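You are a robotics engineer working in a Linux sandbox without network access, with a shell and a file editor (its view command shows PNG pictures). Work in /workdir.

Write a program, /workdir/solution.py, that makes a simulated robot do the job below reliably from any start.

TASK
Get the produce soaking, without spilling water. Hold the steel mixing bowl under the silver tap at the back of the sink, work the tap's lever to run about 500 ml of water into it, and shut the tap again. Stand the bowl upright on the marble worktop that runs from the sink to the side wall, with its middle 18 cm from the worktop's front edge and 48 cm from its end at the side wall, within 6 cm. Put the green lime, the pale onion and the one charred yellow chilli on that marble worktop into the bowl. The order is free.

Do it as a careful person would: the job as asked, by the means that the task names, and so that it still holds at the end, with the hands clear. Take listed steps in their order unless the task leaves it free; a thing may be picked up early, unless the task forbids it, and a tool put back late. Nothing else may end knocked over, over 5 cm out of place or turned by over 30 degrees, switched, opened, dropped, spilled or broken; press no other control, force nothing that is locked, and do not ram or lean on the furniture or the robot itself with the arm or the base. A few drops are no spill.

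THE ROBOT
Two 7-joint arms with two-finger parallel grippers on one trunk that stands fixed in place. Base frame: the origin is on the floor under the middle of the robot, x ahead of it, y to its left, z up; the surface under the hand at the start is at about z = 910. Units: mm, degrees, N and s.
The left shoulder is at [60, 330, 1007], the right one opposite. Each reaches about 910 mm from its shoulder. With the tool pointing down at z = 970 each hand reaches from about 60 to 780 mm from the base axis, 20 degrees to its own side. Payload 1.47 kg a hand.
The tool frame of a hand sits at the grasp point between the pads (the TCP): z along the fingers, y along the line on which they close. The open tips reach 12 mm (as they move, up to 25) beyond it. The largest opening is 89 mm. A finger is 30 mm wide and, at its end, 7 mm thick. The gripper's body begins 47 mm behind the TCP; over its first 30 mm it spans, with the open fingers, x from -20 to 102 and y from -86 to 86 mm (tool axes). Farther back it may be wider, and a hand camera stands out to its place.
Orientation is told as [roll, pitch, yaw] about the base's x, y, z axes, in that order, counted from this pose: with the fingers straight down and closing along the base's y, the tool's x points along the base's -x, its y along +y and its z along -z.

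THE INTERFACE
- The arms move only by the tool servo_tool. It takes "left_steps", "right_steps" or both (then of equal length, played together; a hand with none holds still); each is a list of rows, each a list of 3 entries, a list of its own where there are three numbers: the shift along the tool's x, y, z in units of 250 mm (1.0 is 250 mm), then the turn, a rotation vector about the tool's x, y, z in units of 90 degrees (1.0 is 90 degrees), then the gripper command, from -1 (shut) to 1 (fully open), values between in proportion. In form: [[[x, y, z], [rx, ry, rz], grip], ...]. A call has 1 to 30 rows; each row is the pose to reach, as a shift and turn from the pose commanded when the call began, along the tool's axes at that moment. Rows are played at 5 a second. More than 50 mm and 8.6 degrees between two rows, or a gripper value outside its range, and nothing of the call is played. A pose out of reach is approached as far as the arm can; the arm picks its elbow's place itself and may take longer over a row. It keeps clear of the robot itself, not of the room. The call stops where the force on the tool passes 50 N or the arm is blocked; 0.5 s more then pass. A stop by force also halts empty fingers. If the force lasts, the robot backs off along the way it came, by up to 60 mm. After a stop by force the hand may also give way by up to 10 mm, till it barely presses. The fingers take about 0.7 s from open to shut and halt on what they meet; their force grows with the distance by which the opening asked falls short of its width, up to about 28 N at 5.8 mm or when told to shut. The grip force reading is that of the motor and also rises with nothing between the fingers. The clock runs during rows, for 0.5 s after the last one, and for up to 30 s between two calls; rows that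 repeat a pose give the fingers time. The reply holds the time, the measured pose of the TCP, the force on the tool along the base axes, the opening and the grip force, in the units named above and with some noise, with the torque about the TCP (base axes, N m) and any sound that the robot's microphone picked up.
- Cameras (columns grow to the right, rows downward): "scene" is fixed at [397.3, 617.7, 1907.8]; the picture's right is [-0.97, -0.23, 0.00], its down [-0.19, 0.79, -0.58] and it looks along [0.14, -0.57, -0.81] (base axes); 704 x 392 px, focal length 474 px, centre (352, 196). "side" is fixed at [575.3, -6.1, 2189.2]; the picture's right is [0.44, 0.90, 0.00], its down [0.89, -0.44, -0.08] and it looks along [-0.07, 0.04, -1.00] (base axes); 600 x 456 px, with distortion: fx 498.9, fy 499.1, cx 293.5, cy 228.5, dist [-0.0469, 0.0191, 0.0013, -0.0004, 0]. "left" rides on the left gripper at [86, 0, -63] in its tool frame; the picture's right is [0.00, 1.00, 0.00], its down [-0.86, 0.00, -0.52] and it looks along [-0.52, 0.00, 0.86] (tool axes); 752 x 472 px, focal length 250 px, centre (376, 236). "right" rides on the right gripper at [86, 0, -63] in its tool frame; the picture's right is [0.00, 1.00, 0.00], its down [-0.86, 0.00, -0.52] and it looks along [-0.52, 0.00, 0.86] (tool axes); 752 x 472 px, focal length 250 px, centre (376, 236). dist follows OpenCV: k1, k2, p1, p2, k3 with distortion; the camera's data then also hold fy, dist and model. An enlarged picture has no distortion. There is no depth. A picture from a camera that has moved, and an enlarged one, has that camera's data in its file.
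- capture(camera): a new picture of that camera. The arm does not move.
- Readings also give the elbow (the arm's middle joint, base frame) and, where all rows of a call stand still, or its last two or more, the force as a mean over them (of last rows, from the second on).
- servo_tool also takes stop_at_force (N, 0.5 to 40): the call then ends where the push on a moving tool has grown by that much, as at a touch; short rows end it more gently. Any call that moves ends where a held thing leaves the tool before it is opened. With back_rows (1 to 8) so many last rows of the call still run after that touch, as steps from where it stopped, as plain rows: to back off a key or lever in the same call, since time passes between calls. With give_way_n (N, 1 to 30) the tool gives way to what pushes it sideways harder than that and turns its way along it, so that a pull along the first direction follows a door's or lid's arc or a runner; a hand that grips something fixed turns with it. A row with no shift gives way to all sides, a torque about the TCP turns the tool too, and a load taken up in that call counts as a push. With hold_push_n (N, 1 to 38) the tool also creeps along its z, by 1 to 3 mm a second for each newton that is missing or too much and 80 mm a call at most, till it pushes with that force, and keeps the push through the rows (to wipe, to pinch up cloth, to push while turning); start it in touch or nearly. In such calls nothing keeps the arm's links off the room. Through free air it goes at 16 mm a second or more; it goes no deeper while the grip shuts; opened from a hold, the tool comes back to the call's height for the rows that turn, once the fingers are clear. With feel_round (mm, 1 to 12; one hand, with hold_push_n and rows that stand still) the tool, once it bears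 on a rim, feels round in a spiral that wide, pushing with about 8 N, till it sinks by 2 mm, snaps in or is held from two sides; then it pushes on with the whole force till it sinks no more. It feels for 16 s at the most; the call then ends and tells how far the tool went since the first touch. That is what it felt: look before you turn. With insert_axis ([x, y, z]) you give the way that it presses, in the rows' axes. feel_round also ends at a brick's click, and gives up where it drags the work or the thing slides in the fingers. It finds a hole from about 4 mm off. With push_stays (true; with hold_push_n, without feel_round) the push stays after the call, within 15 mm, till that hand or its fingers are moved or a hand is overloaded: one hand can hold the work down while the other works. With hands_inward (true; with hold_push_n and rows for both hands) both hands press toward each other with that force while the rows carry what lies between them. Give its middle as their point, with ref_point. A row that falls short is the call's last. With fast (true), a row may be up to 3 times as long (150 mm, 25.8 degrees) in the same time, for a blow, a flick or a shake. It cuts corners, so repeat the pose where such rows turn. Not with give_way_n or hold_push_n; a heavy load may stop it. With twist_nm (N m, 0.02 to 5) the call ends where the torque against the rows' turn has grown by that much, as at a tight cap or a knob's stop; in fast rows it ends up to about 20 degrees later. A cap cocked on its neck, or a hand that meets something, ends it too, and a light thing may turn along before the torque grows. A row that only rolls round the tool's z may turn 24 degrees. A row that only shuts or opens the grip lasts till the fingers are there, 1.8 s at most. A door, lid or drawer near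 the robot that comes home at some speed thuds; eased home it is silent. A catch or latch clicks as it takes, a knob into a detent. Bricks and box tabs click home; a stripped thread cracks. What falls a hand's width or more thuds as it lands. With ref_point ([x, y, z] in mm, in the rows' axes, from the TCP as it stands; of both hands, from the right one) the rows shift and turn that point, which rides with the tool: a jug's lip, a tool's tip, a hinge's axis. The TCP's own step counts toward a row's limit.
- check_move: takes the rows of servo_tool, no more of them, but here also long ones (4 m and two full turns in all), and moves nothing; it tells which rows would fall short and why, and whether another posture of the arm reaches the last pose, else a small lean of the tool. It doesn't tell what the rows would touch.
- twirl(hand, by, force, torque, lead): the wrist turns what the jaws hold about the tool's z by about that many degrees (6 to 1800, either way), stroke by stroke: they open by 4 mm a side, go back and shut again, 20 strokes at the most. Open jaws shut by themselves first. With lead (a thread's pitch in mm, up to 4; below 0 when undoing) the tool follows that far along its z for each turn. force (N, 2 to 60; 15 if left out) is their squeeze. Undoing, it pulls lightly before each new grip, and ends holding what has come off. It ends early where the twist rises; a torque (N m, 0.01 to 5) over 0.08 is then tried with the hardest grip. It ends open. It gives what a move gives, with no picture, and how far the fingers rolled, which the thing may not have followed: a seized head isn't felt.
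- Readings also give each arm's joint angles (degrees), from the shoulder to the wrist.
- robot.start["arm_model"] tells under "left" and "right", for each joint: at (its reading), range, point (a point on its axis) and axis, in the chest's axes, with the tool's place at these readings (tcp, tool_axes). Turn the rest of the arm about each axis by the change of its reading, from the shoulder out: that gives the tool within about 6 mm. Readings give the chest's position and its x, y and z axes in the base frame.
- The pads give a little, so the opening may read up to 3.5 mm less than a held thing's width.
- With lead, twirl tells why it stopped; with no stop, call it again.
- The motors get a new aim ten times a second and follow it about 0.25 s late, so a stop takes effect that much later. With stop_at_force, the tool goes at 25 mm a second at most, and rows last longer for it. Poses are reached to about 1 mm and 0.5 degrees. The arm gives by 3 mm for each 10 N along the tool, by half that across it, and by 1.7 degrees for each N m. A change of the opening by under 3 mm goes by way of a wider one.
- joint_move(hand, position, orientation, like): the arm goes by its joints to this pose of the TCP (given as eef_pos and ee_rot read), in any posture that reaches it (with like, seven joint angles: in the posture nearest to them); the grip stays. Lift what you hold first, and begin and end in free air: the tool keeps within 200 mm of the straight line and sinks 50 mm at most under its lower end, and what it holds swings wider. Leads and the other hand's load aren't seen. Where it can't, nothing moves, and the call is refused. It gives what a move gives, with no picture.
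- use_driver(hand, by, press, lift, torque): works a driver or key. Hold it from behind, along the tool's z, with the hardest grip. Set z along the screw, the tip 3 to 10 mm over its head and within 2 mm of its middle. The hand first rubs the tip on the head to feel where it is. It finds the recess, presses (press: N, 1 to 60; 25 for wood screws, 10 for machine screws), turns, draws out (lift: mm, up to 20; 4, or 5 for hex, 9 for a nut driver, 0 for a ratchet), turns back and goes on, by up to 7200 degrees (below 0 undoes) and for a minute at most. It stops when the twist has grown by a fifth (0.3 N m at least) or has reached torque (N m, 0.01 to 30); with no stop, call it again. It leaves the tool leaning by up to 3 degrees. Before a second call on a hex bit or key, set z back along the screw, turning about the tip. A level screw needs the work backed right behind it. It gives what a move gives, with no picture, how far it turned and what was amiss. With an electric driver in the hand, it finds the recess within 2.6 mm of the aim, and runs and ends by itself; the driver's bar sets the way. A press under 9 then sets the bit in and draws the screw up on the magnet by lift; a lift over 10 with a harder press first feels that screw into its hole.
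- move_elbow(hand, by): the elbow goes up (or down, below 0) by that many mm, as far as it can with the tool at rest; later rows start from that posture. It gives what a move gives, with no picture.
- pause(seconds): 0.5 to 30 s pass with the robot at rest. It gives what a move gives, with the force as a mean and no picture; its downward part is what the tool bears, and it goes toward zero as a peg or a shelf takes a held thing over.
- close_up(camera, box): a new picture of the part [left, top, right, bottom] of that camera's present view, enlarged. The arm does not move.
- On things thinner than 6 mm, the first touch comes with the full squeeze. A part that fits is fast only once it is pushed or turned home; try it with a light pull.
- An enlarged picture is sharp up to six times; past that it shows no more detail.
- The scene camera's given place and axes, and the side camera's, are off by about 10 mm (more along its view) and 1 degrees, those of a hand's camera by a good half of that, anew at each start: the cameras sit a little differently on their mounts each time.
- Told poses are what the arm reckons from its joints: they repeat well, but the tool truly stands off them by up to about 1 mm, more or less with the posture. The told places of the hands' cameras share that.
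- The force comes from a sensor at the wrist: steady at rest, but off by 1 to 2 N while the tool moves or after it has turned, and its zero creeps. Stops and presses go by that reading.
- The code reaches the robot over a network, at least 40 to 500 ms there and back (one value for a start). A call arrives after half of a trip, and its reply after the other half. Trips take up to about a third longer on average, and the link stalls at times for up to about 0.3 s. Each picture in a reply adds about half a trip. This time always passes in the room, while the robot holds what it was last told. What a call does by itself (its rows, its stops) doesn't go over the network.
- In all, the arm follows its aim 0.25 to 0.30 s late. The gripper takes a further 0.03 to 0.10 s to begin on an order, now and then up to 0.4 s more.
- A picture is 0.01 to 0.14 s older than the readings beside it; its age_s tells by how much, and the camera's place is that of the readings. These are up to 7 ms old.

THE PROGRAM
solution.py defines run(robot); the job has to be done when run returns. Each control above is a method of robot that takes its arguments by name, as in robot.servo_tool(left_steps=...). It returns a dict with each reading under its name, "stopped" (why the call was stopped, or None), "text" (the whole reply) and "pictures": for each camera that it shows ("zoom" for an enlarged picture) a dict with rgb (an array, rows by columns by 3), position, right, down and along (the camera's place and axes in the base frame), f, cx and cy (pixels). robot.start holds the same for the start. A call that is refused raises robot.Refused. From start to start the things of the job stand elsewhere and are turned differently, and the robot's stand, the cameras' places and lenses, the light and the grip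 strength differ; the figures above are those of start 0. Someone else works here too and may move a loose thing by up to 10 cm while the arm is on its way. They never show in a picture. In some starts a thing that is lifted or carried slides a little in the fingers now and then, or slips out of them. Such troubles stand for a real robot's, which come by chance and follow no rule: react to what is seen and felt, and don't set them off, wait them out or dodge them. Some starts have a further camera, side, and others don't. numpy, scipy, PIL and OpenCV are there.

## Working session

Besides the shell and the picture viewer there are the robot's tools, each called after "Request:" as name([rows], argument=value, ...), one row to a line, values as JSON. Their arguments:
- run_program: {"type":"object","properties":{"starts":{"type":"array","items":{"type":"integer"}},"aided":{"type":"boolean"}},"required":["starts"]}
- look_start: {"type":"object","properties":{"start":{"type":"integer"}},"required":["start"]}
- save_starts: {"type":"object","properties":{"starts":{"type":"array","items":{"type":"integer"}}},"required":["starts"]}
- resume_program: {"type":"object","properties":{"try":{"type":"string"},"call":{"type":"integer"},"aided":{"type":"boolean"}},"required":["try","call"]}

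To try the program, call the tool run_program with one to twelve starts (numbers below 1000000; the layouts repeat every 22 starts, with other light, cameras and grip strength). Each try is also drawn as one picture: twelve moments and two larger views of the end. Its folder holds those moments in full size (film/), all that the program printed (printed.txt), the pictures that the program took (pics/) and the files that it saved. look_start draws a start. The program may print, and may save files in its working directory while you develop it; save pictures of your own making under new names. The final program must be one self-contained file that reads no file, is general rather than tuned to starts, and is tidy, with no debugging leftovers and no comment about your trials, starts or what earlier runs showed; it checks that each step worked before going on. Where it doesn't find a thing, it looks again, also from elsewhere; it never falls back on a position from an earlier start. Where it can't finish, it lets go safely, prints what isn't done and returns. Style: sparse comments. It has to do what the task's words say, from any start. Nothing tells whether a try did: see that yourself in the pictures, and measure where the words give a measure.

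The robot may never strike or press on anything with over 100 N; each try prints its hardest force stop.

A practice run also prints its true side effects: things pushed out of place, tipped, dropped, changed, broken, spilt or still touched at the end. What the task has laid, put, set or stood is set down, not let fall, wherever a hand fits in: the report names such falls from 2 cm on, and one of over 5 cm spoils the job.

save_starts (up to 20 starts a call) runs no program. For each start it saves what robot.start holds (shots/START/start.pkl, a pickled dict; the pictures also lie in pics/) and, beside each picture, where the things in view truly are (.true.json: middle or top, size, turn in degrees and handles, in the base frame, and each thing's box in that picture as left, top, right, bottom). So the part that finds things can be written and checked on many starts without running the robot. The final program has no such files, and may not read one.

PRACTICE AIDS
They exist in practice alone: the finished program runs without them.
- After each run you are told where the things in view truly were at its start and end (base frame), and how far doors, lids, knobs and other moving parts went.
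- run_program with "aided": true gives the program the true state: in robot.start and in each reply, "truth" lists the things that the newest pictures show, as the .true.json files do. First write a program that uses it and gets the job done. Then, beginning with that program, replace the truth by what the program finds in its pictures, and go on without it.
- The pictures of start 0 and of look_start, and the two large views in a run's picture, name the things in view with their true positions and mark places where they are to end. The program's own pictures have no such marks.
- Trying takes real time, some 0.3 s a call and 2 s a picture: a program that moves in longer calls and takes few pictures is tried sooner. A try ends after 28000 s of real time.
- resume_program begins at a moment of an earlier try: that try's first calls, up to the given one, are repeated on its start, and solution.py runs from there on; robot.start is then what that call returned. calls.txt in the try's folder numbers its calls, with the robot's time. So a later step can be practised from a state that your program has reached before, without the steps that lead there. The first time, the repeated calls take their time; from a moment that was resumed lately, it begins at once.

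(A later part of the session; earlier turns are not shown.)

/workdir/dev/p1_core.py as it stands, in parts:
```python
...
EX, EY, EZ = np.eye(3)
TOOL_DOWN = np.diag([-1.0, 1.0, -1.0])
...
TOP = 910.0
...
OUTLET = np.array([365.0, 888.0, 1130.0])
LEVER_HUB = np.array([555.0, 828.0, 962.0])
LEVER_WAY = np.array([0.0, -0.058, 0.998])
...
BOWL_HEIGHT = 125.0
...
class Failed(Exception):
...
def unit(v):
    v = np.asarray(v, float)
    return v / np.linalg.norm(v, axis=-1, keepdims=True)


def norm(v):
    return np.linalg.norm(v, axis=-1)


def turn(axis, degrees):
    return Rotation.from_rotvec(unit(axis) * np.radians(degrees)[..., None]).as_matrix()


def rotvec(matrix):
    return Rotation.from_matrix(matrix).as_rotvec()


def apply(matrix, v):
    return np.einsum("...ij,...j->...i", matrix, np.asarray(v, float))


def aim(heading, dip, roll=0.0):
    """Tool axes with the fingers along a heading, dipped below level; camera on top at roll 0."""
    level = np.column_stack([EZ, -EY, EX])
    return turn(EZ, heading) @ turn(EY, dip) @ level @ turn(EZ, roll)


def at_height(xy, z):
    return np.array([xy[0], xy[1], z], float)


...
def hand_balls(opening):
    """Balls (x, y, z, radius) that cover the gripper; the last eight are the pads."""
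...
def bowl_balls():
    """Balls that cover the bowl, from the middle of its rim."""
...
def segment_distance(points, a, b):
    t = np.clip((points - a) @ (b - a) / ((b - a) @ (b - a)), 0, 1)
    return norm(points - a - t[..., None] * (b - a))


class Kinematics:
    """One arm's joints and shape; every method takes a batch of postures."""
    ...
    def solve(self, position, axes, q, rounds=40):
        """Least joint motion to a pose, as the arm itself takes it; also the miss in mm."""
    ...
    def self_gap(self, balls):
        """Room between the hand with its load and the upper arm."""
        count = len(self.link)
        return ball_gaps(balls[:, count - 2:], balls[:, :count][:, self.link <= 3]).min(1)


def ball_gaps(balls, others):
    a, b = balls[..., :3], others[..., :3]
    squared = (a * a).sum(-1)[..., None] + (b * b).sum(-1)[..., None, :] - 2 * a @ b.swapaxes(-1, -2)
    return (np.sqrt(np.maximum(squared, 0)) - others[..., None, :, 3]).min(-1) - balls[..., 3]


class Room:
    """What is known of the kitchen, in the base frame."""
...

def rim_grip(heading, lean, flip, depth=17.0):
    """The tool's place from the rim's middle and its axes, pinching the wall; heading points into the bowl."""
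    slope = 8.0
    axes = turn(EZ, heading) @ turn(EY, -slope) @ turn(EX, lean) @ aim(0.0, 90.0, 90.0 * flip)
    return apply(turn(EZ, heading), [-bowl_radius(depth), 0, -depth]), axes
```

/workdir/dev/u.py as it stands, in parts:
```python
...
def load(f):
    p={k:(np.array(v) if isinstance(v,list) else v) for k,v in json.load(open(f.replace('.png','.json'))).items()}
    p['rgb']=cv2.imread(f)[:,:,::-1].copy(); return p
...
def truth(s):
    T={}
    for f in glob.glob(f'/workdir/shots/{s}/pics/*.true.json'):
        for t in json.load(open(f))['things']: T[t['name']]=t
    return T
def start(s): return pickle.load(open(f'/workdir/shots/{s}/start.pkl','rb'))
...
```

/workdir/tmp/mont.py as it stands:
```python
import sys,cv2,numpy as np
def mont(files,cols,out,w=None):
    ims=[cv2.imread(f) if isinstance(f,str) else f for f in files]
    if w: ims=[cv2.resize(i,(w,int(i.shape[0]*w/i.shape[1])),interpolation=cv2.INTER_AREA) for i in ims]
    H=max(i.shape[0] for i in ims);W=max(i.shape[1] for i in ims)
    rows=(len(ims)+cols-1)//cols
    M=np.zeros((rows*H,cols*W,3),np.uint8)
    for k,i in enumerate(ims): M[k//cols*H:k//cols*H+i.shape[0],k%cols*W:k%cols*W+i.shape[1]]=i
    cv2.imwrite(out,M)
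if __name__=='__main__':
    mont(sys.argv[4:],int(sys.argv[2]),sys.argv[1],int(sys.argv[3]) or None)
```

```bash
cd /workdir/dev; cat > p2_hand.py <<'E'


def between(a, b, shares):
    """Poses at these shares of the straight way from pose a to pose b."""
    swing = rotvec(b[1] @ a[1].swapaxes(-1, -2))
    return [(a[0] + (b[0] - a[0]) * s, Rotation.from_rotvec(swing * s).as_matrix() @ a[1]) for s in shares]


def steps_needed(a, b, mm, degrees):
    swing = np.degrees(norm(rotvec(b[1] @ a[1].swapaxes(-1, -2))))
    return int(np.ceil(max(np.max(norm(b[0] - a[0])) / mm, np.max(swing) / degrees, 1)))


class Hand:
    """One arm: its latest readings, its commanded pose and its moves."""

    def __init__(self, robot, name, readings):
        self.robot, self.name, self.readings = robot, name, readings
        self.kin = Kinematics(robot.start["arm_model"][name], np.array(robot.start["chest position"]))
        self.target = self.pose
        self.asked = self.opening

    def read(self, what):
        return np.array(self.readings[f"{self.name}_{what}"], float)

    @property
    def pose(self):
        return self.read("eef_pos"), Rotation.from_euler("xyz", self.read("ee_rot"), degrees=True).as_matrix() @ TOOL_DOWN

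    @property
    def opening(self):
        return float(self.read("opening"))

    @property
    def q(self):
        return self.read("joint angles")

    def balls(self):
        return self.kin.balls(self.q[None], hand_balls(self.opening))[0]

    def play(self, poses, opening=None, **options):
        """Play poses as rows; returns why the arm stopped, or None."""
        if opening is not None:
            self.asked = opening
        grip = float(np.clip(self.asked / 44.4 - 1, -1, 1))
        for first in range(0, len(poses), 30):
            chunk = poses[first:first + 30]
            place, axes = self.target
            rows = [[(axes.T @ (p - place) / 250).tolist(), (np.degrees(rotvec(axes.T @ r)) / 90).tolist(), grip]
                    for p, r in chunk]
            reply = self.robot.servo_tool(**{f"{self.name}_steps": rows}, **options)
            self.readings.update(reply)
            short = "out of reach" in reply["text"]
            if reply["stopped"] or short:
                self.target = self.pose
                return reply["stopped"] or "out of reach"
            self.target = chunk[-1]
        return None

    def move(self, place, axes=None, opening=None, speed=200.0, spin=35.0, **options):
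        """Go straight to a pose, easing in and out; speed and spin are the highest per second."""
        goal = (np.asarray(place, float), self.target[1] if axes is None else axes)
        count = steps_needed(self.target, goal, speed / 5 / 1.25, spin / 5 / 1.25)
        t = (np.arange(count) + 0.5) / count
        pace = np.cumsum(np.minimum(np.minimum(t, 1 - t), 0.2))
        return self.play(between(self.target, goal, pace / pace[-1]), opening, **options)

    def shift(self, by, **options):
        return self.move(self.target[0] + by, **options)

    def grip(self, opening):
        self.play([self.target] * 2, opening)
        return self.opening

    def swing(self, q):
        place, axes = self.kin.pose(q[None])
        angles = Rotation.from_matrix(axes[0] @ TOOL_DOWN).as_euler("xyz", degrees=True)
        reply = self.robot.joint_move(hand=self.name, position=place[0].tolist(), orientation=angles.tolist(), like=q.tolist())
        self.readings.update(reply)
        self.target = self.pose
        return reply["stopped"]

    def rest(self, seconds=0.6):
        """The mean force on the tool while it stands still."""
        self.readings.update(self.robot.pause(seconds=seconds))
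        return self.read("mean force")
E
cat > dbg.py <<'E'


np.set_printoptions(precision=1, suppress=True, linewidth=220)
class Spy:
    def __init__(s, robot):
        s._r = robot; s.start = robot.start; s.Refused = robot.Refused; s.n = 0; s.truth = {}
        s._t(robot.start)
    def _t(s, r):
        for t in r.get('truth', []): s.truth[t['name']] = t
    def __getattr__(s, k):
        f = getattr(s._r, k)
        def g(**kw):
            s.n += 1
            try: r = f(**kw)
            except s._r.Refused as e:
                print(' #%d %s REFUSED %s' % (s.n, k, e)); raise
            s._t(r)
            hs = [h for h in ('left', 'right') if h + '_steps' in kw or kw.get('hand') == h or (k == 'pause' and h == 'right')]
            if 'time' in r:
                for n in hs:
                    ex = [l[:150] for l in r['text'].split('\n') if not l.startswith(('left_', 'right_', 'chest', 'time', 'stops so far', 'hardest')) and 'joints allow' not in l]
                    print(' #%d %s %s t%s' % (s.n, k[:5], n[0], r['time']), 'p', np.round(r[n + '_eef_pos']).astype(int), 'F', r.get(n + '_mean force', r[n + '_contact_force']), 'T', r[n + '_wrist_torque'], 'o', r[n + '_opening'], r[n + '_finger_force'],
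                          'q', np.round(r[n + '_joint angles']).astype(int), *(['dq', np.round(np.array(r[n + '_joint angles']) - kw['like']).astype(int)] if 'like' in kw else []), *ex)
            return r
        return g
E
cat > e4.py <<'E'

def run(robot):
    robot=Spy(robot); rd=dict(robot.start); L=Hand(robot,'left',rd); R=Hand(robot,'right',rd)
    def bowl():
        robot.capture(camera='scene'); t=robot.truth['steel mixing bowl']; print('BOWL',t['centre'],t['tilt']); return np.array(t['centre'][:2]+[1035.])
    L.swing(np.array([10,-25,0,100,0,80,-60.]))
    L.swing(np.array([0,-45,0,125,0,65,0.]))
    first=True
    for lean,depth in ((0,5),(0,17),(0,22),(0,30),(25,10),(25,22),(25,30)):
        C=bowl()
        d,A=rim_grip(20.,lean,-1,depth); print('TRY',lean,depth)
        if first:
            q,m=R.kin.solve(C+d-80*A[:,2],A,np.array([[20,0,10,100,0,70,-90.]])); R.swing(q[0]); first=False
        R.move(C+d-80*A[:,2],A,50)
        R.move(C+d,speed=100); R.rest(); R.grip(0); R.rest()
        R.shift(50*EZ,speed=60); R.rest(1); bowl(); robot.capture(camera='right')
        R.shift(-50*EZ,speed=60); R.grip(50); R.move(C+d-80*A[:,2])
E
cat p1_core.py p2_hand.py dbg.py e4.py > ../solution.py
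```

```text
(no output)
```

Request:
run_program(starts=[0], aided=true)

```text
start 0: the program ran to its end; ended at 129 s after 94 calls; force stops 0; side effects: none; picture: runs/008_start0/film.png
truly, at the start (base frame, mm): steel mixing bowl middle [541.0, -62.0, 972.0], turned 8.0 degrees; sink unit worktop top [585.0, -270.0, 910.0], turned -90.0 degrees; roasted chilli middle [355.0, -305.0, 920.0], turned 103.0 degrees; lime middle [686.0, -413.0, 934.0]; onion middle [708.0, -298.0, 949.0], turned 102.0 degrees
truly, at the end (base frame, mm): steel mixing bowl middle [488.0, -99.0, 972.0], turned 10.0 degrees; sink unit worktop top [585.0, -270.0, 910.0], turned -90.0 degrees; roasted chilli middle [355.0, -305.0, 920.0], turned 103.0 degrees; lime middle [686.0, -413.0, 934.0]; onion middle [708.0, -298.0, 949.0], turned 102.0 degrees; tap spout middle [747.0, 318.0, 1182.0], turned to 0.0 degrees (shut 0.0, open 60.0); sponge middle [480.0, 650.0, 926.0]
truly, parts that move: tap spout turns from 0 (shut) to 60 (open) degrees: 0 at the start, 0 to 0 on the way, 0 at the end
3   62 -103]
 #72 pause r t99.3 p [ 377 -143 1007] F [-0.3, -0.16, 0.31] T [0.01, -0.04, 0.0] o 50.0 0.0 q [  29  -28  -10  140   23   62 -103]
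 #73 servo r t100.8 p [ 377 -143 1008] F [-0.47, -0.09, 1.38] T [0.14, -0.41, 0.03] o 15.2 27.5 q [  29  -28  -10  141   23   61 -103]
 #74 pause r t102.1 p [ 377 -143 1008] F [-1.62, -0.31, 2.76] T [0.16, -0.45, 0.02] o 15.2 27.5 q [  29  -28  -10  141   23   61 -103]
 #75 servo r t104.1 p [ 377 -142 1058] F [-0.3, -0.3, -2.9] T [-0.1, 0.32, -0.01] o 14.5 28.3 q [ 28 -29 -10 133  22  69 -99]
 #76 pause r t105.8 p [ 377 -142 1057] F [-0.3, -0.16, -3.17] T [-0.11, 0.31, -0.02] o 14.5 27.8 q [ 28 -29 -10 134  22  69 -99]
BOWL [487.0, -100.0, 1010.0] 6
 #79 servo r t108.4 p [ 377 -143 1010] F [-1.6, -0.1, 3.4] T [0.21, -0.52, 0.06] o 14.8 28.3 q [  29  -29  -11  142   23   60 -104]
 #80 servo r t110.9 p [ 378 -143 1012] F [-0.37, -0.29, -0.04] T [0.03, -0.03, -0.01] o 49.5 0.0 q [  29  -30  -10  142   23   60 -104]
 #81 servo r t112.4 p [ 380 -178 1079] F [-0.4, -0.2, 0.1] T [0.02, -0.04, -0.02] o 49.5 0.0 q [  27  -30  -14  131   20   75 -102]
BOWL [488.0, -100.0, 972.0] 0
TRY 25 30
 #83 servo r t113.7 p [ 378 -177 1071] F [-0.3, -0.3, 0.4] T [0.03, -0.03, 0.0] o 49.5 0.2 q [  27  -31  -14  132   20   74 -102]
 #84 servo r t115.6 p [ 376 -142 1000] F [-0.3, -0.8, 2.2] T [-0.02, -0.05, -0.03] o 49.5 0.1 q [  29  -28  -11  142   24   60 -104]
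 #85 pause r t116.9 p [ 376 -142 1000] F [-0.64, -0.52, 2.58] T [-0.05, -0.06, -0.01] o 49.5 0.1 q [  29  -28  -11  142   24   60 -104]
 #86 servo r t118.5 p [ 377 -142 1002] F [-0.34, 0.71, 3.53] T [0.25, -0.78, 0.2] o 16.5 27.7 q [  29  -28  -11  142   23   59 -104]
 #87 pause r t119.8 p [ 377 -142 1002] F [-0.49, 1.1, 4.05] T [0.25, -0.77, 0.19] o 16.5 27.8 q [  29  -28  -11  142   23   59 -104]
 #88 servo r t121.7 p [ 376 -142 1049] F [-0.2, -0.2, -3.4] T [-0.1, 0.34, 0.0] o 14.5 27.8 q [  29  -29  -11  135   22   68 -100]
 #89 pause r t123.4 p [ 376 -141 1049] F [-0.24, -0.21, -3.22] T [-0.09, 0.33, 0.0] o 14.5 28.2 q [  29  -29  -10  135   22   68 -100]
BOWL [484.0, -101.0, 1006.0] 7
 #92 servo r t126.0 p [ 378 -142 1007] F [-2.9, -0.9, 7.2] T [0.4, -1.01, 0.07] o 14.8 28.1 q [  29  -30  -11  143   24   58 -104]
 #93 servo r t127.6 p [ 376 -142 1000] F [-1.22, -0.32, 2.5] T [-0.07, -0.09, -0.01] o 50.0 0.1 q [  29  -28  -11  142   23   60 -104]
 #94 servo r t128.9 p [ 378 -177 1071] F [-0.7, -0.1, 0.1] T [0.02, -0.08, -0.04] o 50.0 0.1 q [  27  -31  -14  132   20   74 -102]
```

```bash
cd /workdir; grep -E 'TRY|BOWL|pause|joint' runs/008_start0/printed.txt | sed 's/ q \[[^]]*\]$//' ; python3 tmp/mont.py tmp/m1.png 3 500 $(ls runs/008_start0/pics/*right.png | tail -n +2 | head -6)
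```

```text
 #1 joint l t2.4 p [ 462  259 1267] F [-0.3, 0.2, 0.1] T [-0.01, -0.05, -0.03] o 88.8 0.0 q [ 11 -25  -1 100   0  80 -59] dq [ 1  0 -1  0  0  0  1]
 #2 joint l t4.4 p [ 418  330 1229] F [-0.2, 0.2, 0.0] T [0.01, -0.05, -0.02] o 88.8 0.0 q [  0 -45   0 125   0  65   0] dq [0 0 0 0 0 0 0]
BOWL [541.0, -62.0, 972.0] 0
TRY 0 5
 #4 joint r t6.9 p [ 416 -108 1109] F [-0.5, -0.5, 0.0] T [0.09, -0.07, 0.03] o 88.8 0.1 q [ 21 -18  10 113   1  76 -79] dq [0 0 0 0 0 0 0]
 #7 pause r t11.6 p [ 426 -104 1030] F [-0.25, -0.47, -0.14] T [0.09, -0.04, 0.02] o 50.0 0.0
 #9 pause r t14.6 p [ 426 -104 1030] F [0.34, -0.67, 0.09] T [0.04, -0.01, -0.01] o 12.5 28.0
 #11 pause r t18.5 p [ 426 -104 1080] F [-0.31, -0.46, -3.63] T [-0.09, 0.32, 0.01] o 12.5 27.7
BOWL [539.0, -59.0, 1014.0] 4
BOWL [538.0, -58.0, 972.0] 0
TRY 0 17
 #20 pause r t29.4 p [ 424 -100 1012] F [-0.22, -0.4, 0.03] T [0.06, -0.03, 0.02] o 50.0 0.0
 #22 pause r t32.2 p [ 424 -100 1012] F [0.74, -0.41, 0.63] T [0.21, -0.34, -0.01] o 14.5 27.2
 #24 pause r t36.1 p [ 424 -100 1062] F [-0.19, -0.45, -3.47] T [-0.05, 0.34, 0.02] o 13.5 27.8
BOWL [536.0, -59.0, 1014.0] 4
BOWL [496.0, -99.0, 973.0] 0
TRY 0 22
 #33 pause r t47.7 p [ 383 -142 1007] F [-0.36, -0.36, -0.05] T [0.06, -0.03, 0.02] o 50.0 0.0
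 #35 pause r t50.6 p [ 383 -142 1008] F [1.23, -0.09, 1.29] T [0.22, -0.5, -0.01] o 14.5 28.1
 #37 pause r t54.2 p [ 382 -141 1057] F [-0.2, -0.09, -3.55] T [-0.1, 0.34, 0.01] o 13.5 27.8
BOWL [494.0, -100.0, 1015.0] 4
BOWL [493.0, -100.0, 972.0] 0
TRY 0 30
 #46 pause r t65.1 p [ 381 -142  999] F [-0.28, -0.23, -0.1] T [0.06, -0.05, 0.01] o 50.0 0.1
 #48 pause r t67.9 p [ 382 -142 1002] F [-0.34, -0.51, 3.06] T [0.27, -0.69, -0.02] o 15.5 27.8
 #50 pause r t71.7 p [ 381 -142 1049] F [-0.24, -0.13, -3.65] T [-0.1, 0.33, 0.02] o 13.5 27.8
BOWL [489.0, -102.0, 1008.0] 7
BOWL [491.0, -101.0, 972.0] 0
TRY 25 10
 #59 pause r t82.4 p [ 376 -144 1019] F [-0.32, -0.19, 0.11] T [0.04, -0.03, -0.01] o 49.5 0.0
 #61 pause r t85.3 p [ 376 -144 1019] F [-0.97, 0.4, 0.11] T [0.04, -0.05, 0.08] o 14.5 27.8
 #63 pause r t89.0 p [ 376 -143 1069] F [-0.25, -0.17, -3.43] T [-0.11, 0.33, -0.02] o 14.5 27.7
BOWL [488.0, -100.0, 1011.0] 5
BOWL [491.0, -100.0, 972.0] 0
TRY 25 22
 #72 pause r t99.3 p [ 377 -143 1007] F [-0.3, -0.16, 0.31] T [0.01, -0.04, 0.0] o 50.0 0.0
 #74 pause r t102.1 p [ 377 -143 1008] F [-1.62, -0.31, 2.76] T [0.16, -0.45, 0.02] o 15.2 27.5
 #76 pause r t105.8 p [ 377 -142 1057] F [-0.3, -0.16, -3.17] T [-0.11, 0.31, -0.02] o 14.5 27.8
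BOWL [487.0, -100.0, 1010.0] 6
BOWL [488.0, -100.0, 972.0] 0
TRY 25 30
 #85 pause r t116.9 p [ 376 -142 1000] F [-0.64, -0.52, 2.58] T [-0.05, -0.06, -0.01] o 49.5 0.1
 #87 pause r t119.8 p [ 377 -142 1002] F [-0.49, 1.1, 4.05] T [0.25, -0.77, 0.19] o 16.5 27.8
 #89 pause r t123.4 p [ 376 -141 1049] F [-0.24, -0.21, -3.22] T [-0.09, 0.33, 0.0] o 14.5 28.2
BOWL [484.0, -101.0, 1006.0] 7
```

View /workdir/tmp/m1.png

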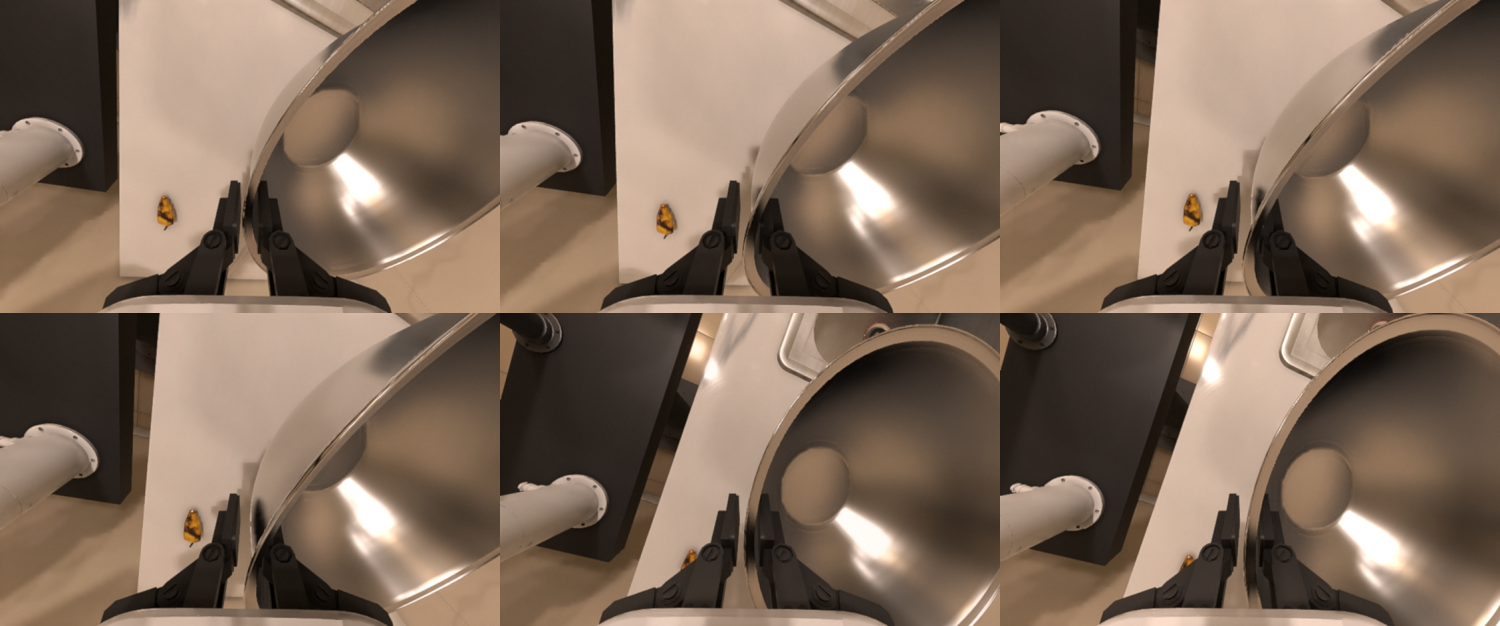

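```bash
cd /workdir/dev; sed -i 's/slope = 8.0/slope = 11.0/; s/depth=17.0/depth=19.0/' p1_core.py; cat > p3_plan.py <<'E'


class Planner:
    """Tries many ways at once on the model of one arm and scores the room that each leaves."""

    def __init__(self, hand, room, others):
        self.kin, self.hand, self.room, self.others = hand.kin, hand, room, others

    def gaps(self, q, carried, ignore=()):
        balls = self.kin.balls(q, carried)
        gaps = self.room.gap(balls, ignore)
        gaps[:, 0] = np.minimum(gaps[:, 0], self.kin.self_gap(balls) - 10)
        if self.others is not None:
            gaps = np.minimum(gaps, ball_gaps(balls, self.others) - 15)
        return gaps

    def gap(self, q, carried, touching=(), exempt=0):
        """The least room; the last `exempt` balls may come close to the things in `touching`."""
        gaps = self.gaps(q, carried)
        if exempt:
            gaps[:, -exempt:] = self.room.gap(self.kin.balls(q, carried)[:, -exempt:], touching)
        limits = np.minimum(q - self.kin.range[:, 0], self.kin.range[:, 1] - q).min(1)
        straight = q[:, 3] - 22
        return np.min([gaps.min(1), 4 * limits - 16, 4 * straight], 0)

    def postures(self, pose, rng):
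        """A random elbow-up posture for each pose, and whether it reaches."""
        place, axes = pose
        out = place - self.kin.shoulder
        bearing = np.degrees(np.arctan2(out[:, 1], out[:, 0])) * self.kin.axes[0, 2]
        far = np.clip((norm(out) - 300) / 500, 0, 1)[:, None]
        q = (1 - far) * [0, -25, 0, 130, 0, 70, 0] + far * [0, 50, 0, 60, 0, 40, 0]
        q += rng.normal(size=q.shape) * [25, 10, 30, 8, 25, 15, 60]
        q[:, 0] += bearing
        q, miss = self.kin.solve(place, axes, q)
        return q, miss < 1

    def follow(self, q, goal, carried, touching=(), exempt=0):
        """Where the joints end on the straight way to a pose, and the least room on it."""
        start = self.kin.pose(q)
        count = steps_needed(start, goal, 25, 6)
        least = np.full(len(q), np.inf)
        for place, axes in between(start, goal, np.arange(1, count + 1) / count):
            moved, miss = self.kin.solve(place, axes, q, rounds=6)
            rough = (miss > 1) | (np.abs(moved - q).max(1) > 25)
            q = moved
            least = np.minimum(least, np.where(rough, -100, self.gap(q, carried, touching, exempt)))
        return q, least

    def route(self, goal, carried, rng):
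        """Postures to swing through, from the present one to the goal."""
        start = self.hand.q
        wanted = min(30.0, self.gap(np.array([start, goal]), carried).min() - 3)
        shares = np.linspace(0, 1, 16)[:, None, None]

        def least(a, b):
            way = a + (b - a) * shares
            places = self.kin.pose(way.reshape(-1, 7))[0].reshape(16, -1, 3)
            sag = np.minimum(places[0, :, 2], places[-1, :, 2]) - places[..., 2].min(0)
            stray = norm(places - places[0] - (places[-1] - places[0]) * shares).max(0)
            gap = self.gap(way.reshape(-1, 7), carried).reshape(16, -1).min(0)
            return np.where((sag < 35) & (stray < 160), gap, -100)

        if least(start[None], goal[None])[0] >= wanted:
            return [goal]
        best = None
        for spread, count in ((12, 1), (25, 1), (15, 2), (25, 2), (40, 2), (30, 3)):
            stops = np.linspace(start, goal, count + 2)[:, None].repeat(150, 1)
            stops[1:-1] += spread * (rng.normal(size=(150, 7)) + 0.4 * rng.normal(size=(count, 150, 7)))
            gap = np.min([least(a, b) for a, b in zip(stops, stops[1:])], 0)
            i = np.argmax(np.minimum(gap, wanted) - 0.01 * norm(np.diff(stops, axis=0)).sum(0))
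            if best is None or gap[i] > best[0]:
                best = gap[i], list(stops[1:, i])
            if best[0] >= wanted - 2:
                break
        if best[0] < min(wanted - 2, 5):
            raise Failed(f"no clear way for the {self.hand.name} arm")
        return best[1]


def top(scores, count):
    return np.argsort(-scores)[:count]


def in_tool(balls, pose):
    """Balls given in the base frame, in the tool's axes at a pose (or batch of poses)."""
    centres = (balls[..., :3] - pose[0][..., None, :]) @ pose[1]
    return np.concatenate([centres, np.broadcast_to(balls[..., 3:], centres[..., :1].shape)], -1)


def with_hand(opening, load):
    hand = hand_balls(opening)
    return np.concatenate([np.broadcast_to(hand, load.shape[:-2] + hand.shape), load], -2)


def back_off(pose, mm):
    return pose[0] - mm * pose[1][..., 2], pose[1]


def lever_pose(pose, hub, angle):
    """The hand's pose once it has tipped the lever forward; the pin swivels between the pads."""
    tipped = turn(-EY, angle)
    pin = tipped @ LEVER_WAY
    pads = pose[1][..., 1]
    twist = np.cross(pads, unit(pads - (pads @ pin)[..., None] * pin))
    axes = Rotation.from_rotvec(twist).as_matrix() @ pose[1]
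    held = pose[0] + PIN_AHEAD * pose[1][..., 2]
    return hub + (held - hub) @ tipped.T - PIN_AHEAD * axes[..., 2], axes


PIN_AHEAD = 6.0
PIN_HELD_AT = 82.0


def plan_lever(planner, hub, rng):
    """A posture that holds the lever, high above the bowl and beside the water."""
    count = 1500
    heading, dip = rng.uniform(2, 30, count), rng.uniform(15, 42, count)
    axes = aim(heading, dip)
    pose = lever_pose((hub + PIN_HELD_AT * LEVER_WAY - PIN_AHEAD * axes[..., 2], axes), hub, 0.0)
    q, reached = planner.postures(pose, rng)
    outlet = planner.room.corner + OUTLET

    def merit(q):
        balls = planner.kin.balls(q, hand_balls(12))
        dry = (segment_distance(balls[..., :3], outlet, outlet - 300 * EZ) - balls[..., 3]).min(1)
        forearm = balls[:, :len(planner.kin.link)][:, planner.kin.link >= 3]
        clear = (forearm[..., 2] - forearm[..., 3]).min(1) + (forearm[..., 1] - outlet[1]).min(1)
        return np.minimum(dry, 35) + 0.15 * (clear - 1000)

    keep = top(np.where(reached, merit(q) + np.minimum(planner.gap(q, hand_balls(36)), 18), -np.inf), 100)
    q, pose = q[keep], (pose[0][keep], pose[1][keep])
    pulled, gap_pulled = planner.follow(q, lever_pose(pose, hub, 25.0), hand_balls(12))
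    before, gap_before = planner.follow(q, back_off(pose, 55), hand_balls(36))
    gap = np.where(reached[keep], np.minimum(gap_pulled, gap_before), -100)
    i = np.argmax(2 * np.minimum(gap, 18) + np.minimum(merit(q), merit(pulled)))
    if gap[i] < 3:
        raise Failed("the lever is out of reach")
    return before[i], np.array([before[i], q[i], pulled[i]])


def held_bowl(middle, heading, tilt, lean, flip):
    """The tool's pose with the rim's middle at a place and the far side raised by tilt."""
    offset, axes = rim_grip(heading, lean, flip)
    tip = turn(apply(turn(EZ, heading), -EY), tilt)
    return middle + apply(tip, offset), tip @ axes


CARRY_RIM = TOP + BOWL_HEIGHT + 30


def plan_fill(planner, left_balls, rng):
    """How to take the bowl and where to hold it, so that the left arm has room at the lever."""
    room, count = planner.room, 4000
    way = dict(heading=rng.uniform(20, 80, count), lean=rng.uniform(0, 20, count), tilt=rng.uniform(0, 22, count))
    off_middle = rng.uniform(20, 68, count)
    middle = room.corner + OUTLET - apply(turn(EZ, rng.uniform(30, 85, count)), EX) * off_middle[:, None]
    middle[:, 2] = rng.uniform(925, 1000, count)
    way["middle"] = middle
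    q, reached = planner.postures(held_bowl(**way, flip=-1), rng)

    def loaded(way):
        return with_hand(14, in_tool(bowl_balls(), rim_grip(0.0, way["lean"], -1)))

    beside = Planner(planner.hand, room, left_balls)
    cost = 0.12 * off_middle + 0.35 * way["tilt"] + 0.1 * way["lean"]
    keep = top(np.where(reached, np.minimum(planner.gap(q, loaded(way)), 35) - 0.3 * cost, -np.inf), 1000)
    way = {k: v[keep] for k, v in way.items()}
    q, cost = q[keep], cost[keep]
    gap = np.where(reached[keep], beside.gap(q, loaded(way)), -100)

    keep = np.tile(top(np.minimum(gap, 35) - cost, 40), 6)
    way = {k: v[keep] for k, v in way.items()}
    q, cost, gaps = q[keep], cost[keep], [gap[keep]]
    out = room.bowl - planner.kin.shoulder[:2]
    first = np.degrees(np.arctan2(out[1], out[0])) + rng.uniform(-45, 60, len(q))
    over = way["middle"] * [1, 1, 0] + CARRY_RIM * EZ
    taken = held_bowl(at_height(room.bowl, TOP + BOWL_HEIGHT), first, 0.0, way["lean"], -1)
    for pose in (held_bowl(over, way["heading"], 0.0, way["lean"], -1), (taken[0] + 30 * EZ, taken[1]), taken):
        bowl, room.bowl = room.bowl, None
        q, gap = planner.follow(q, pose, hand_balls(14))
        room.bowl = bowl
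        gaps.append(gap)
    q, gap = planner.follow(q, back_off(taken, 75), hand_balls(55), ("bowl",), 16)
    gap = np.min(gaps + [gap + 10], 0)
    i = np.argmax(np.minimum(gap, 35) - cost - 0.02 * np.abs(first - way["heading"]))
    print("fill", {k: np.round(v[i]) for k, v in way.items()}, first[i].round(), np.array(gaps)[:, i], gap[i], q[i])
    return q[i], first[i], {k: v[i] for k, v in way.items()}
E
cat > sim.py <<'E'
import pickle,time,json,glob
for f in ('p1_core.py','p2_hand.py','p3_plan.py'): exec(open('/workdir/dev/'+f).read())
np.set_printoptions(precision=0,suppress=True,linewidth=200)
class Fake:
    def __init__(s,n): s.start=pickle.load(open(f'/workdir/shots/{n}/start.pkl','rb'))
def truth(s):
    T={}
    for f in glob.glob(f'/workdir/shots/{s}/pics/*.true.json'):
        for t in json.load(open(f))['things']: T[t['name']]=t
    return T
E
cat > t8.py <<'E'
exec(open('sim.py').read())
for n in (0,1,7,8,9,12,13,15,20,21):
    r=Fake(n);T=truth(n);rd=dict(r.start);L=Hand(r,'left',rd);R=Hand(r,'right',rd);rng=np.random.default_rng(0)
    room=Room(np.array(T['sink unit worktop']['top'][:2])-[315,300]); room.bowl=np.array(T['steel mixing bowl']['centre'][:2])
    t=time.time()
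    b,room.bowl=room.bowl,None
    q,qs=plan_lever(Planner(L,room,None),room.corner+LEVER_HUB,rng); room.bowl=b
    print(n,room.corner,qs[1],L.kin.pose(qs)[1][1][:,2]*100)
    park=L.kin.balls(np.array([[-25,-45,0,125,0,65,0.]]),hand_balls(40))[0]
    plan_fill(Planner(R,room,park),L.kin.balls(qs,hand_balls(20)).reshape(-1,4),rng); print(time.time()-t)
E
python3 t8.py
```

```text
0 [ 270. -570.    0.] [ 41.  37. -43.  86.  10.  18.  15.] [ 75.  17. -64.]
fill {'heading': np.float64(43.0), 'lean': np.float64(17.0), 'tilt': np.float64(9.0), 'middle': array([591., 284., 969.])} 50.0 [ 37.  80. 108.  78.] 36.75480590880156 [ -14.   -7.   22.  106.   23.   85. -137.]
5.447067975997925
1 [ 370. -620.    0.] [ 27.  67. -46.  37.  17.  32.  26.] [ 82.  21. -54.]
fill {'heading': np.float64(29.0), 'lean': np.float64(17.0), 'tilt': np.float64(9.0), 'middle': array([707., 217., 939.])} 47.0 [29. 10. 74. 68.] 9.832766410101001 [  -4.   -0.  -10.   98.   18.   93. -154.]
6.1056883335113525
7 [ 320. -619.    0.] [ 38.  52. -46.  63.  16.  28.  20.] [ 76.  19. -62.]
fill {'heading': np.float64(49.0), 'lean': np.float64(17.0), 'tilt': np.float64(2.0), 'middle': array([657., 212., 937.])} 52.0 [36. 55. 89. 78.] 35.68959822595829 [  28.   -9.  -35.  105.   13.   91. -151.]
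5.933180570602417
8 [ 320. -620.    0.] [ 38.  52. -46.  63.  16.  28.  20.] [ 76.  19. -62.]
fill {'heading': np.float64(49.0), 'lean': np.float64(17.0), 'tilt': np.float64(2.0), 'middle': array([657., 211., 937.])} 50.0 [36. 52. 92. 78.] 35.68959822595915 [  14.   27.  -25.   64.   30.  100. -148.]
5.556867361068726
9 [ 370. -520.    0.] [ 13.  59. -23.  41.   5.  32.  15.] [ 76.  17. -62.]
fill {'heading': np.float64(55.0), 'lean': np.float64(5.0), 'tilt': np.float64(15.0), 'middle': array([695., 342., 926.])} 58.0 [  35. -100. -100. -100.] -100.0 [   9.   72.   11.    1.    2.  128. -136.]
5.367506980895996
12 [ 320. -520.    0.] [ 22.  44. -29.  66.   2.  27.  19.] [ 72.  21. -66.]
fill {'heading': np.float64(53.0), 'lean': np.float64(10.0), 'tilt': np.float64(8.0), 'middle': array([657., 328., 947.])} 50.0 [  32. -100.   87.   78.] -100.0 [   9.  -13.    8.  113.   16.   77. -126.]
5.5462775230407715
13 [ 370. -620.    0.] [ 27.  67. -46.  37.  17.  32.  26.] [ 82.  21. -54.]
fill {'heading': np.float64(29.0), 'lean': np.float64(17.0), 'tilt': np.float64(9.0), 'middle': array([707., 217., 939.])} 22.0 [ 29.  10. 100.  78.] 9.5932510245661 [   3.   -4.   -7.  105.   20.   78. -122.]
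5.5428147315979
15 [ 220. -569.    0.] [ 47.  26. -43. 105.  21.   1.  -4.] [ 82.   7. -57.]
fill {'heading': np.float64(75.0), 'lean': np.float64(9.0), 'tilt': np.float64(3.0), 'middle': array([555., 271., 958.])} 71.0 [37. 56. 44. 44.] 37.39023353832229 [  41.  -31.  -25.  124.    1.   85. -143.]
4.724861145019531
20 [ 370. -570.    0.] [ 18.  66. -36.  30.  13.  40.  20.] [ 76.  19. -62.]
fill {'heading': np.float64(63.0), 'lean': np.float64(1.0), 'tilt': np.float64(13.0), 'middle': array([709., 281., 983.])} 55.0 [  30. -100. -100. -100.] -100.0 [  77.  114.   15.    1.  -94.  152. -171.]
4.730624437332153
21 [ 270. -520.    0.] [ 29.  33. -32.  87.  17.  17.  -3.] [ 74.   9. -67.]
fill {'heading': np.float64(65.0), 'lean': np.float64(1.0), 'tilt': np.float64(3.0), 'middle': array([622., 322., 941.])} 61.0 [  26. -100.   97.   79.] -100.0 [   4.  -23.   19.  120.   16.   74. -132.]
4.472006320953369
```

```bash
cd /workdir/dev; cat > e5.py <<'E'

def run(robot):
    robot=Spy(robot); rd=dict(robot.start); L=Hand(robot,'left',rd); R=Hand(robot,'right',rd); rng=np.random.default_rng(0)
    T=robot.truth
    def bowl():
        robot.capture(camera='scene'); t=T['steel mixing bowl']; print('BOWL',t); return np.array(t['centre'][:2])
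    room=Room(np.array(T['sink unit worktop']['top'][:2])-[315,300]); room.bowl=bowl()
    for q in Planner(L,room,R.balls()).route(np.array([-25,-45,0,125,0,65,0.]),hand_balls(89),rng): L.swing(q)
    L.grip(36)
    hub=room.corner+LEVER_HUB
    b,room.bowl=room.bowl,None
    ql,qs=plan_lever(Planner(L,room,None),hub,rng); room.bowl=b
    PR=Planner(R,room,L.balls())
    q0,first,way=plan_fill(PR,L.kin.balls(qs,hand_balls(20)).reshape(-1,4),rng)
    for q in PR.route(q0,hand_balls(89),rng): R.swing(q)
    R.grip(55)
    room.bowl=bowl()
    taken=held_bowl(at_height(room.bowl,1035),first,0.,way['lean'],-1)
    R.move(*back_off(taken,75)); R.move(*taken,speed=100); R.grip(0); R.shift(30*EZ,speed=60); room.bowl=None
    over=held_bowl(at_height(way['middle'],CARRY_RIM),way['heading'],0.,way['lean'],-1)
    R.move(*over); R.move(*held_bowl(**way,flip=-1),speed=100); bowl()
    for q in Planner(L,room,R.balls()).route(ql,hand_balls(36),rng): L.swing(q)
    robot.capture(camera='left')
    P,A=L.kin.pose(qs); pose=(P[1],A[1])
    L.move(*pose,speed=60); robot.capture(camera='left'); L.grip(0)
    f0=R.rest(1.5)[2]
    for ang in (2,4,6,8,10,13,16,20,25):
        L.move(*lever_pose(pose,hub,float(ang)),speed=30)
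        robot.capture(camera='left'); print('LEVER',ang,T['tap lever']['now'],T.get('steel mixing bowl'))
        f=R.rest(.6)[2]; f=R.rest(.6)[2]
        if f0-f>3.5: break
    robot.capture(camera='right')
    for ang in (3,0,-2):
        L.move(*lever_pose(pose,hub,float(ang)),speed=50); robot.capture(camera='left'); print('LEVER',ang,T['tap lever']['now'])
    R.rest(1);R.rest(1); bowl(); robot.capture(camera='side')
    L.grip(36); L.move(*back_off(pose,55)); robot.capture(camera='left'); print('LEVER',T['tap lever']['now'])
    for q in Planner(L,room,R.balls()).route(np.array([-25,-45,0,125,0,65,0.]),hand_balls(36),rng): L.swing(q)
    R.move(*over,speed=80)
    goal=held_bowl(np.array([460,-90,CARRY_RIM]),first,0.,way['lean'],-1)
    R.move(*goal,speed=120); R.rest(1); bowl(); robot.capture(camera='right')
    R.shift(-30*EZ,speed=25); R.rest(); bowl(); R.grip(55); R.move(*back_off(R.target,75)); bowl()
E
cat p1_core.py p2_hand.py p3_plan.py dbg.py e5.py > ../solution.py
```

```text
(no output)
```

Request:
run_program(starts=[0], aided=true)

```text
start 0: the program ran to its end; ended at 101 s after 75 calls; force stops 0; side effects: none; picture: runs/009_start0/film.png
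truly, at the start (base frame, mm): steel mixing bowl middle [541.0, -62.0, 972.0], turned 8.0 degrees; sink unit worktop top [585.0, -270.0, 910.0], turned -90.0 degrees; roasted chilli middle [355.0, -305.0, 920.0], turned 103.0 degrees; lime middle [686.0, -413.0, 934.0]; onion middle [708.0, -298.0, 949.0], turned 102.0 degrees
truly, at the end (base frame, mm): steel mixing bowl middle [455.0, -82.0, 972.0], turned 17.0 degrees; sink unit worktop top [585.0, -270.0, 910.0], turned -90.0 degrees; roasted chilli middle [355.0, -305.0, 920.0], turned 103.0 degrees; lime middle [686.0, -413.0, 934.0]; onion middle [708.0, -298.0, 949.0], turned 102.0 degrees; sponge middle [480.0, 650.0, 926.0]; tap spout middle [747.0, 318.0, 1182.0], turned to 0.0 degrees (shut 0.0, open 60.0); dish soap block middle [650.0, 655.0, 928.0], turned -90.0 degrees; soap dish middle [650.0, 655.0, 918.0], turned -90.0 degrees
truly, parts that move: tap spout turns from 0 (shut) to 60 (open) degrees: 0 at the start, 0 to 0 on the way, 0 at the end; tap lever turns from 0 (shut) to 40 (open) degrees: 0 at the start, 0 to 16.9 on the way, 1.2 at the end
   8  19  17]
LEVER 0 3.7
 #54 servo l t69.9 p [ 820  252 1047] F [-11.5, 3.4, 1.3] T [-0.11, 0.29, -0.04] o 11.2 28.0 q [ 40  37 -41  85   8  20  17]
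LEVER -2 1.5
 #56 pause r t71.9 p [507 205 930] F [-0.38, -0.02, -8.33] T [-0.6, 0.59, -0.02] o 26.8 28.2 q [ 22  37  32  86  -3  42 -88]
 #57 pause r t73.6 p [507 205 930] F [-0.37, -0.01, -8.32] T [-0.59, 0.6, -0.01] o 26.8 27.7 q [ 22  37  32  86  -3  42 -88]
BOWL {'name': 'steel mixing bowl', 'centre': [577.0, 271.0, 848.0], 'size': [260.0, 256.0, 125.0], 'yaw': -1.0, 'tilt': 23, 'foot_top_z': [720.0, 975.0]}
 #60 servo l t76.2 p [ 820  252 1047] F [-0.82, 0.55, 0.12] T [-0.02, -0.05, -0.07] o 35.5 0.1 q [ 40  37 -41  85   8  20  17]
 #61 servo l t77.5 p [ 780  241 1082] F [0.0, 0.2, 0.1] T [-0.01, -0.02, -0.04] o 36.0 0.0 q [ 50  28 -49  94   2  19  21]
LEVER 1.2
 #63 joint l t80.2 p [ 654  153 1428] F [-0.6, 0.4, -0.1] T [-0.01, -0.07, -0.03] o 36.0 0.1 q [ 34   3 -20  70   9  46   9] dq [0 0 0 0 0 0 0]
 #64 joint l t82.4 p [ 384  481 1229] F [-0.2, 0.4, 0.3] T [-0.02, -0.02, -0.05] o 36.0 0.1 q [-24 -45   0 125   0  65   0] dq [1 0 0 0 0 0 0]
 #65 servo r t85.7 p [ 504  202 1046] F [-0.4, -0.1, -8.5] T [-0.52, 0.53, -0.02] o 26.8 27.8 q [ 28  41  31  55  -4  75 -83]
 #66 servo r t91.6 p [ 382 -182 1047] F [-0.8, 0.0, -6.2] T [-0.64, 0.32, -0.02] o 22.0 26.6 q [  -5  -25   14  128   26   81 -139]
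 #67 pause r t93.3 p [ 382 -182 1047] F [-0.33, -0.37, -6.04] T [-0.64, 0.34, -0.07] o 22.0 25.9 q [  -5  -25   14  128   26   81 -140]
BOWL {'name': 'steel mixing bowl', 'centre': [446.0, -91.0, 982.0], 'size': [260.0, 256.0, 125.0], 'yaw': 8.0, 'tilt': 15, 'foot_top_z': [882.0, 1081.0]}
 #70 servo r t96.4 p [ 382 -182 1018] F [-2.3, -0.9, 1.6] T [-0.2, -0.17, 0.06] o 16.8 27.8 q [  -6  -25   15  133   27   76 -142]
 #71 pause r t97.7 p [ 382 -182 1018] F [-2.23, -0.93, 1.22] T [-0.15, -0.15, 0.06] o 16.8 28.0 q [  -6  -25   15  133   27   76 -142]
BOWL {'name': 'steel mixing bowl', 'centre': [457.0, -85.0, 976.0], 'size': [260.0, 256.0, 125.0], 'yaw': 8.0, 'tilt': 5, 'foot_top_z': [899.0, 1053.0]}
 #73 servo r t99.6 p [ 383 -182 1017] F [-0.74, -0.13, 0.36] T [-0.02, -0.04, -0.01] o 55.5 0.1 q [  -6  -24   16  133   27   76 -141]
 #74 servo r t100.9 p [ 390 -206 1087] F [0.1, -0.2, -0.3] T [0.03, 0.04, 0.0] o 55.2 0.0 q [  -7  -24   11  121   24   88 -140]
BOWL {'name': 'steel mixing bowl', 'centre': [455.0, -82.0, 972.0], 'size': [260.0, 256.0, 125.0], 'yaw': 17.0, 'tilt': 0, 'foot_top_z': [910.0, 1035.0]}
```

```bash
cd /workdir; sed 's/ q \[[^]]*\]//; s/{.name.: .steel mixing bowl., //; s/.size.*tilt/tilt/; s/, .foot_top.*//' runs/009_start0/printed.txt | sed -n 8,60p ; python3 tmp/mont.py tmp/m1.png 3 600 $(ls runs/009_start0/pics/*left.png | sed -n '2p;3p;11p') $(ls runs/009_start0/pics/*right.png | tail -n 2) $(ls runs/009_start0/pics/*side.png | tail -n 1)
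```

```text
 #7 servo r t16.1 p [ 471 -179 1087] F [-0.2, -0.1, -0.1] T [0.02, -0.02, -0.01] o 54.8 0.1
 #8 servo r t17.8 p [ 462 -154 1016] F [-0.3, -0.7, 0.1] T [0.11, -0.04, -0.02] o 54.8 0.0
 #9 servo r t19.4 p [ 463 -154 1017] F [-0.19, -0.88, 0.01] T [0.03, 0.02, -0.09] o 17.2 28.1
 #10 servo r t21.0 p [ 463 -154 1047] F [0.0, -0.3, -3.5] T [-0.24, 0.26, -0.01] o 17.5 28.1
 #11 servo r t24.3 p [ 504  202 1045] F [-0.1, -0.4, -3.5] T [-0.19, 0.28, -0.01] o 17.5 27.3
 #12 servo r t27.4 p [508 205 932] F [-0.3, -0.4, -3.2] T [-0.24, 0.27, -0.01] o 17.5 28.0
BOWL 'centre': [604.0, 288.0, 898.0], tilt': 4
 #14 joint l t30.3 p [ 492  107 1378] F [-0.3, 0.1, -0.2] T [0.0, -0.06, -0.02] o 35.5 0.0 dq [0 0 0 0 0 1 0]
 #15 joint l t32.4 p [ 779  244 1084] F [-0.5, 0.2, 0.2] T [0.0, -0.03, -0.04] o 35.5 0.0 dq [-1 -1  1  0 -2  0  1]
 #17 servo l t34.6 p [ 820  251 1047] F [-0.7, 0.0, 0.0] T [0.02, -0.09, -0.03] o 35.5 0.2
 #19 servo l t36.3 p [ 820  252 1047] F [-1.29, 1.1, 0.24] T [0.2, -0.09, 0.02] o 11.2 28.3
 #20 pause r t38.5 p [508 206 932] F [-0.31, -0.36, -3.24] T [-0.24, 0.27, -0.01] o 17.5 27.6
 #21 servo l t39.5 p [ 820  252 1047] F [6.0, 1.9, 0.1] T [0.2, -0.18, -0.01] o 11.2 28.1
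LEVER 2 0.3 'centre': [604.0, 288.0, 897.0], tilt': 4
 #23 pause r t41.1 p [508 206 932] F [-0.25, -0.27, -3.25] T [-0.24, 0.28, 0.0] o 17.5 27.8
 #24 pause r t42.4 p [508 205 932] F [-0.27, -0.24, -3.29] T [-0.25, 0.28, 0.0] o 17.5 28.2
 #25 servo l t43.3 p [ 819  252 1047] F [10.2, 2.0, 0.0] T [0.24, -0.41, -0.09] o 11.2 27.3
LEVER 4 1.3 'centre': [604.0, 288.0, 897.0], tilt': 4
 #27 pause r t45.0 p [508 205 932] F [-0.24, -0.15, -3.47] T [-0.24, 0.28, 0.0] o 17.5 27.9
 #28 pause r t46.2 p [508 205 932] F [-0.22, -0.13, -3.46] T [-0.25, 0.3, 0.0] o 17.5 28.1
 #29 servo l t47.2 p [ 816  252 1047] F [10.4, 2.1, 0.0] T [0.17, -0.4, -0.09] o 11.2 28.1
LEVER 6 3.6 'centre': [604.0, 288.0, 897.0], tilt': 4
 #31 pause r t48.8 p [508 205 932] F [-0.27, -0.2, -3.49] T [-0.23, 0.29, -0.01] o 17.5 27.7
 #32 pause r t50.1 p [508 206 932] F [-0.22, -0.26, -3.59] T [-0.24, 0.31, -0.01] o 17.5 28.1
 #33 servo l t51.0 p [ 813  253 1046] F [9.5, 2.6, 0.1] T [0.09, -0.33, -0.1] o 11.2 28.1
LEVER 8 6.6 'centre': [604.0, 288.0, 897.0], tilt': 4
 #35 pause r t52.7 p [508 205 932] F [-0.22, -0.09, -3.83] T [-0.29, 0.35, 0.0] o 17.5 27.5
 #36 pause r t54.0 p [508 205 932] F [-0.27, -0.05, -3.97] T [-0.3, 0.35, 0.0] o 17.5 28.2
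 #37 servo l t54.9 p [ 810  253 1046] F [10.5, 2.8, 0.3] T [0.12, -0.33, -0.03] o 11.2 27.5
LEVER 10 8.7 'centre': [604.0, 288.0, 898.0], tilt': 4
 #39 pause r t56.5 p [508 205 932] F [-0.34, -0.14, -4.33] T [-0.35, 0.36, -0.02] o 17.5 28.0
 #40 pause r t57.9 p [508 205 932] F [-0.37, -0.15, -4.66] T [-0.36, 0.39, -0.02] o 17.5 28.2
 #41 servo l t58.8 p [ 806  253 1045] F [10.4, 2.9, 0.1] T [0.05, -0.34, -0.07] o 11.2 28.1
LEVER 13 12.9 'centre': [604.0, 288.0, 897.0], tilt': 4
 #43 pause r t60.5 p [508 205 931] F [-0.26, -0.01, -5.37] T [-0.41, 0.47, -0.02] o 18.0 27.4
 #44 pause r t61.8 p [508 205 931] F [-0.28, -0.06, -5.78] T [-0.46, 0.52, -0.02] o 18.0 27.8
 #45 servo l t62.7 p [ 802  253 1044] F [10.8, 3.3, 0.1] T [0.03, -0.36, -0.1] o 11.2 28.4
LEVER 16 16.7 'centre': [603.0, 287.0, 895.0], tilt': 3
 #47 pause r t64.3 p [507 205 931] F [-0.41, -0.08, -6.79] T [-0.54, 0.58, -0.02] o 18.0 28.3
 #48 pause r t65.7 p [508 205 931] F [-0.29, -0.05, -7.25] T [-0.58, 0.58, -0.02] o 24.5 29.2
 #50 servo l t67.3 p [ 813  252 1046] F [-12.0, 3.9, 1.0] T [-0.29, 0.31, -0.08] o 11.2 27.3
LEVER 3 7.8
 #52 servo l t68.5 p [ 817  252 1047] F [-11.1, 3.3, 1.9] T [-0.01, 0.25, -0.05] o 11.2 27.7
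LEVER 0 3.7
 #54 servo l t69.9 p [ 820  252 1047] F [-11.5, 3.4, 1.3] T [-0.11, 0.29, -0.04] o 11.2 28.0
LEVER -2 1.5
 #56 pause r t71.9 p [507 205 930] F [-0.38, -0.02, -8.33] T [-0.6, 0.59, -0.02] o 26.8 28.2
 #57 pause r t73.6 p [507 205 930] F [-0.37, -0.01, -8.32] T [-0.59, 0.6, -0.01] o 26.8 27.7
BOWL 'centre': [577.0, 271.0, 848.0], tilt': 23
 #60 servo l t76.2 p [ 820  252 1047] F [-0.82, 0.55, 0.12] T [-0.02, -0.05, -0.07] o 35.5 0.1
 #61 servo l t77.5 p [ 780  241 1082] F [0.0, 0.2, 0.1] T [-0.01, -0.02, -0.04] o 36.0 0.0
LEVER 1.2
 #63 joint l t80.2 p [ 654  153 1428] F [-0.6, 0.4, -0.1] T [-0.01, -0.07, -0.03] o 36.0 0.1 dq [0 0 0 0 0 0 0]
```

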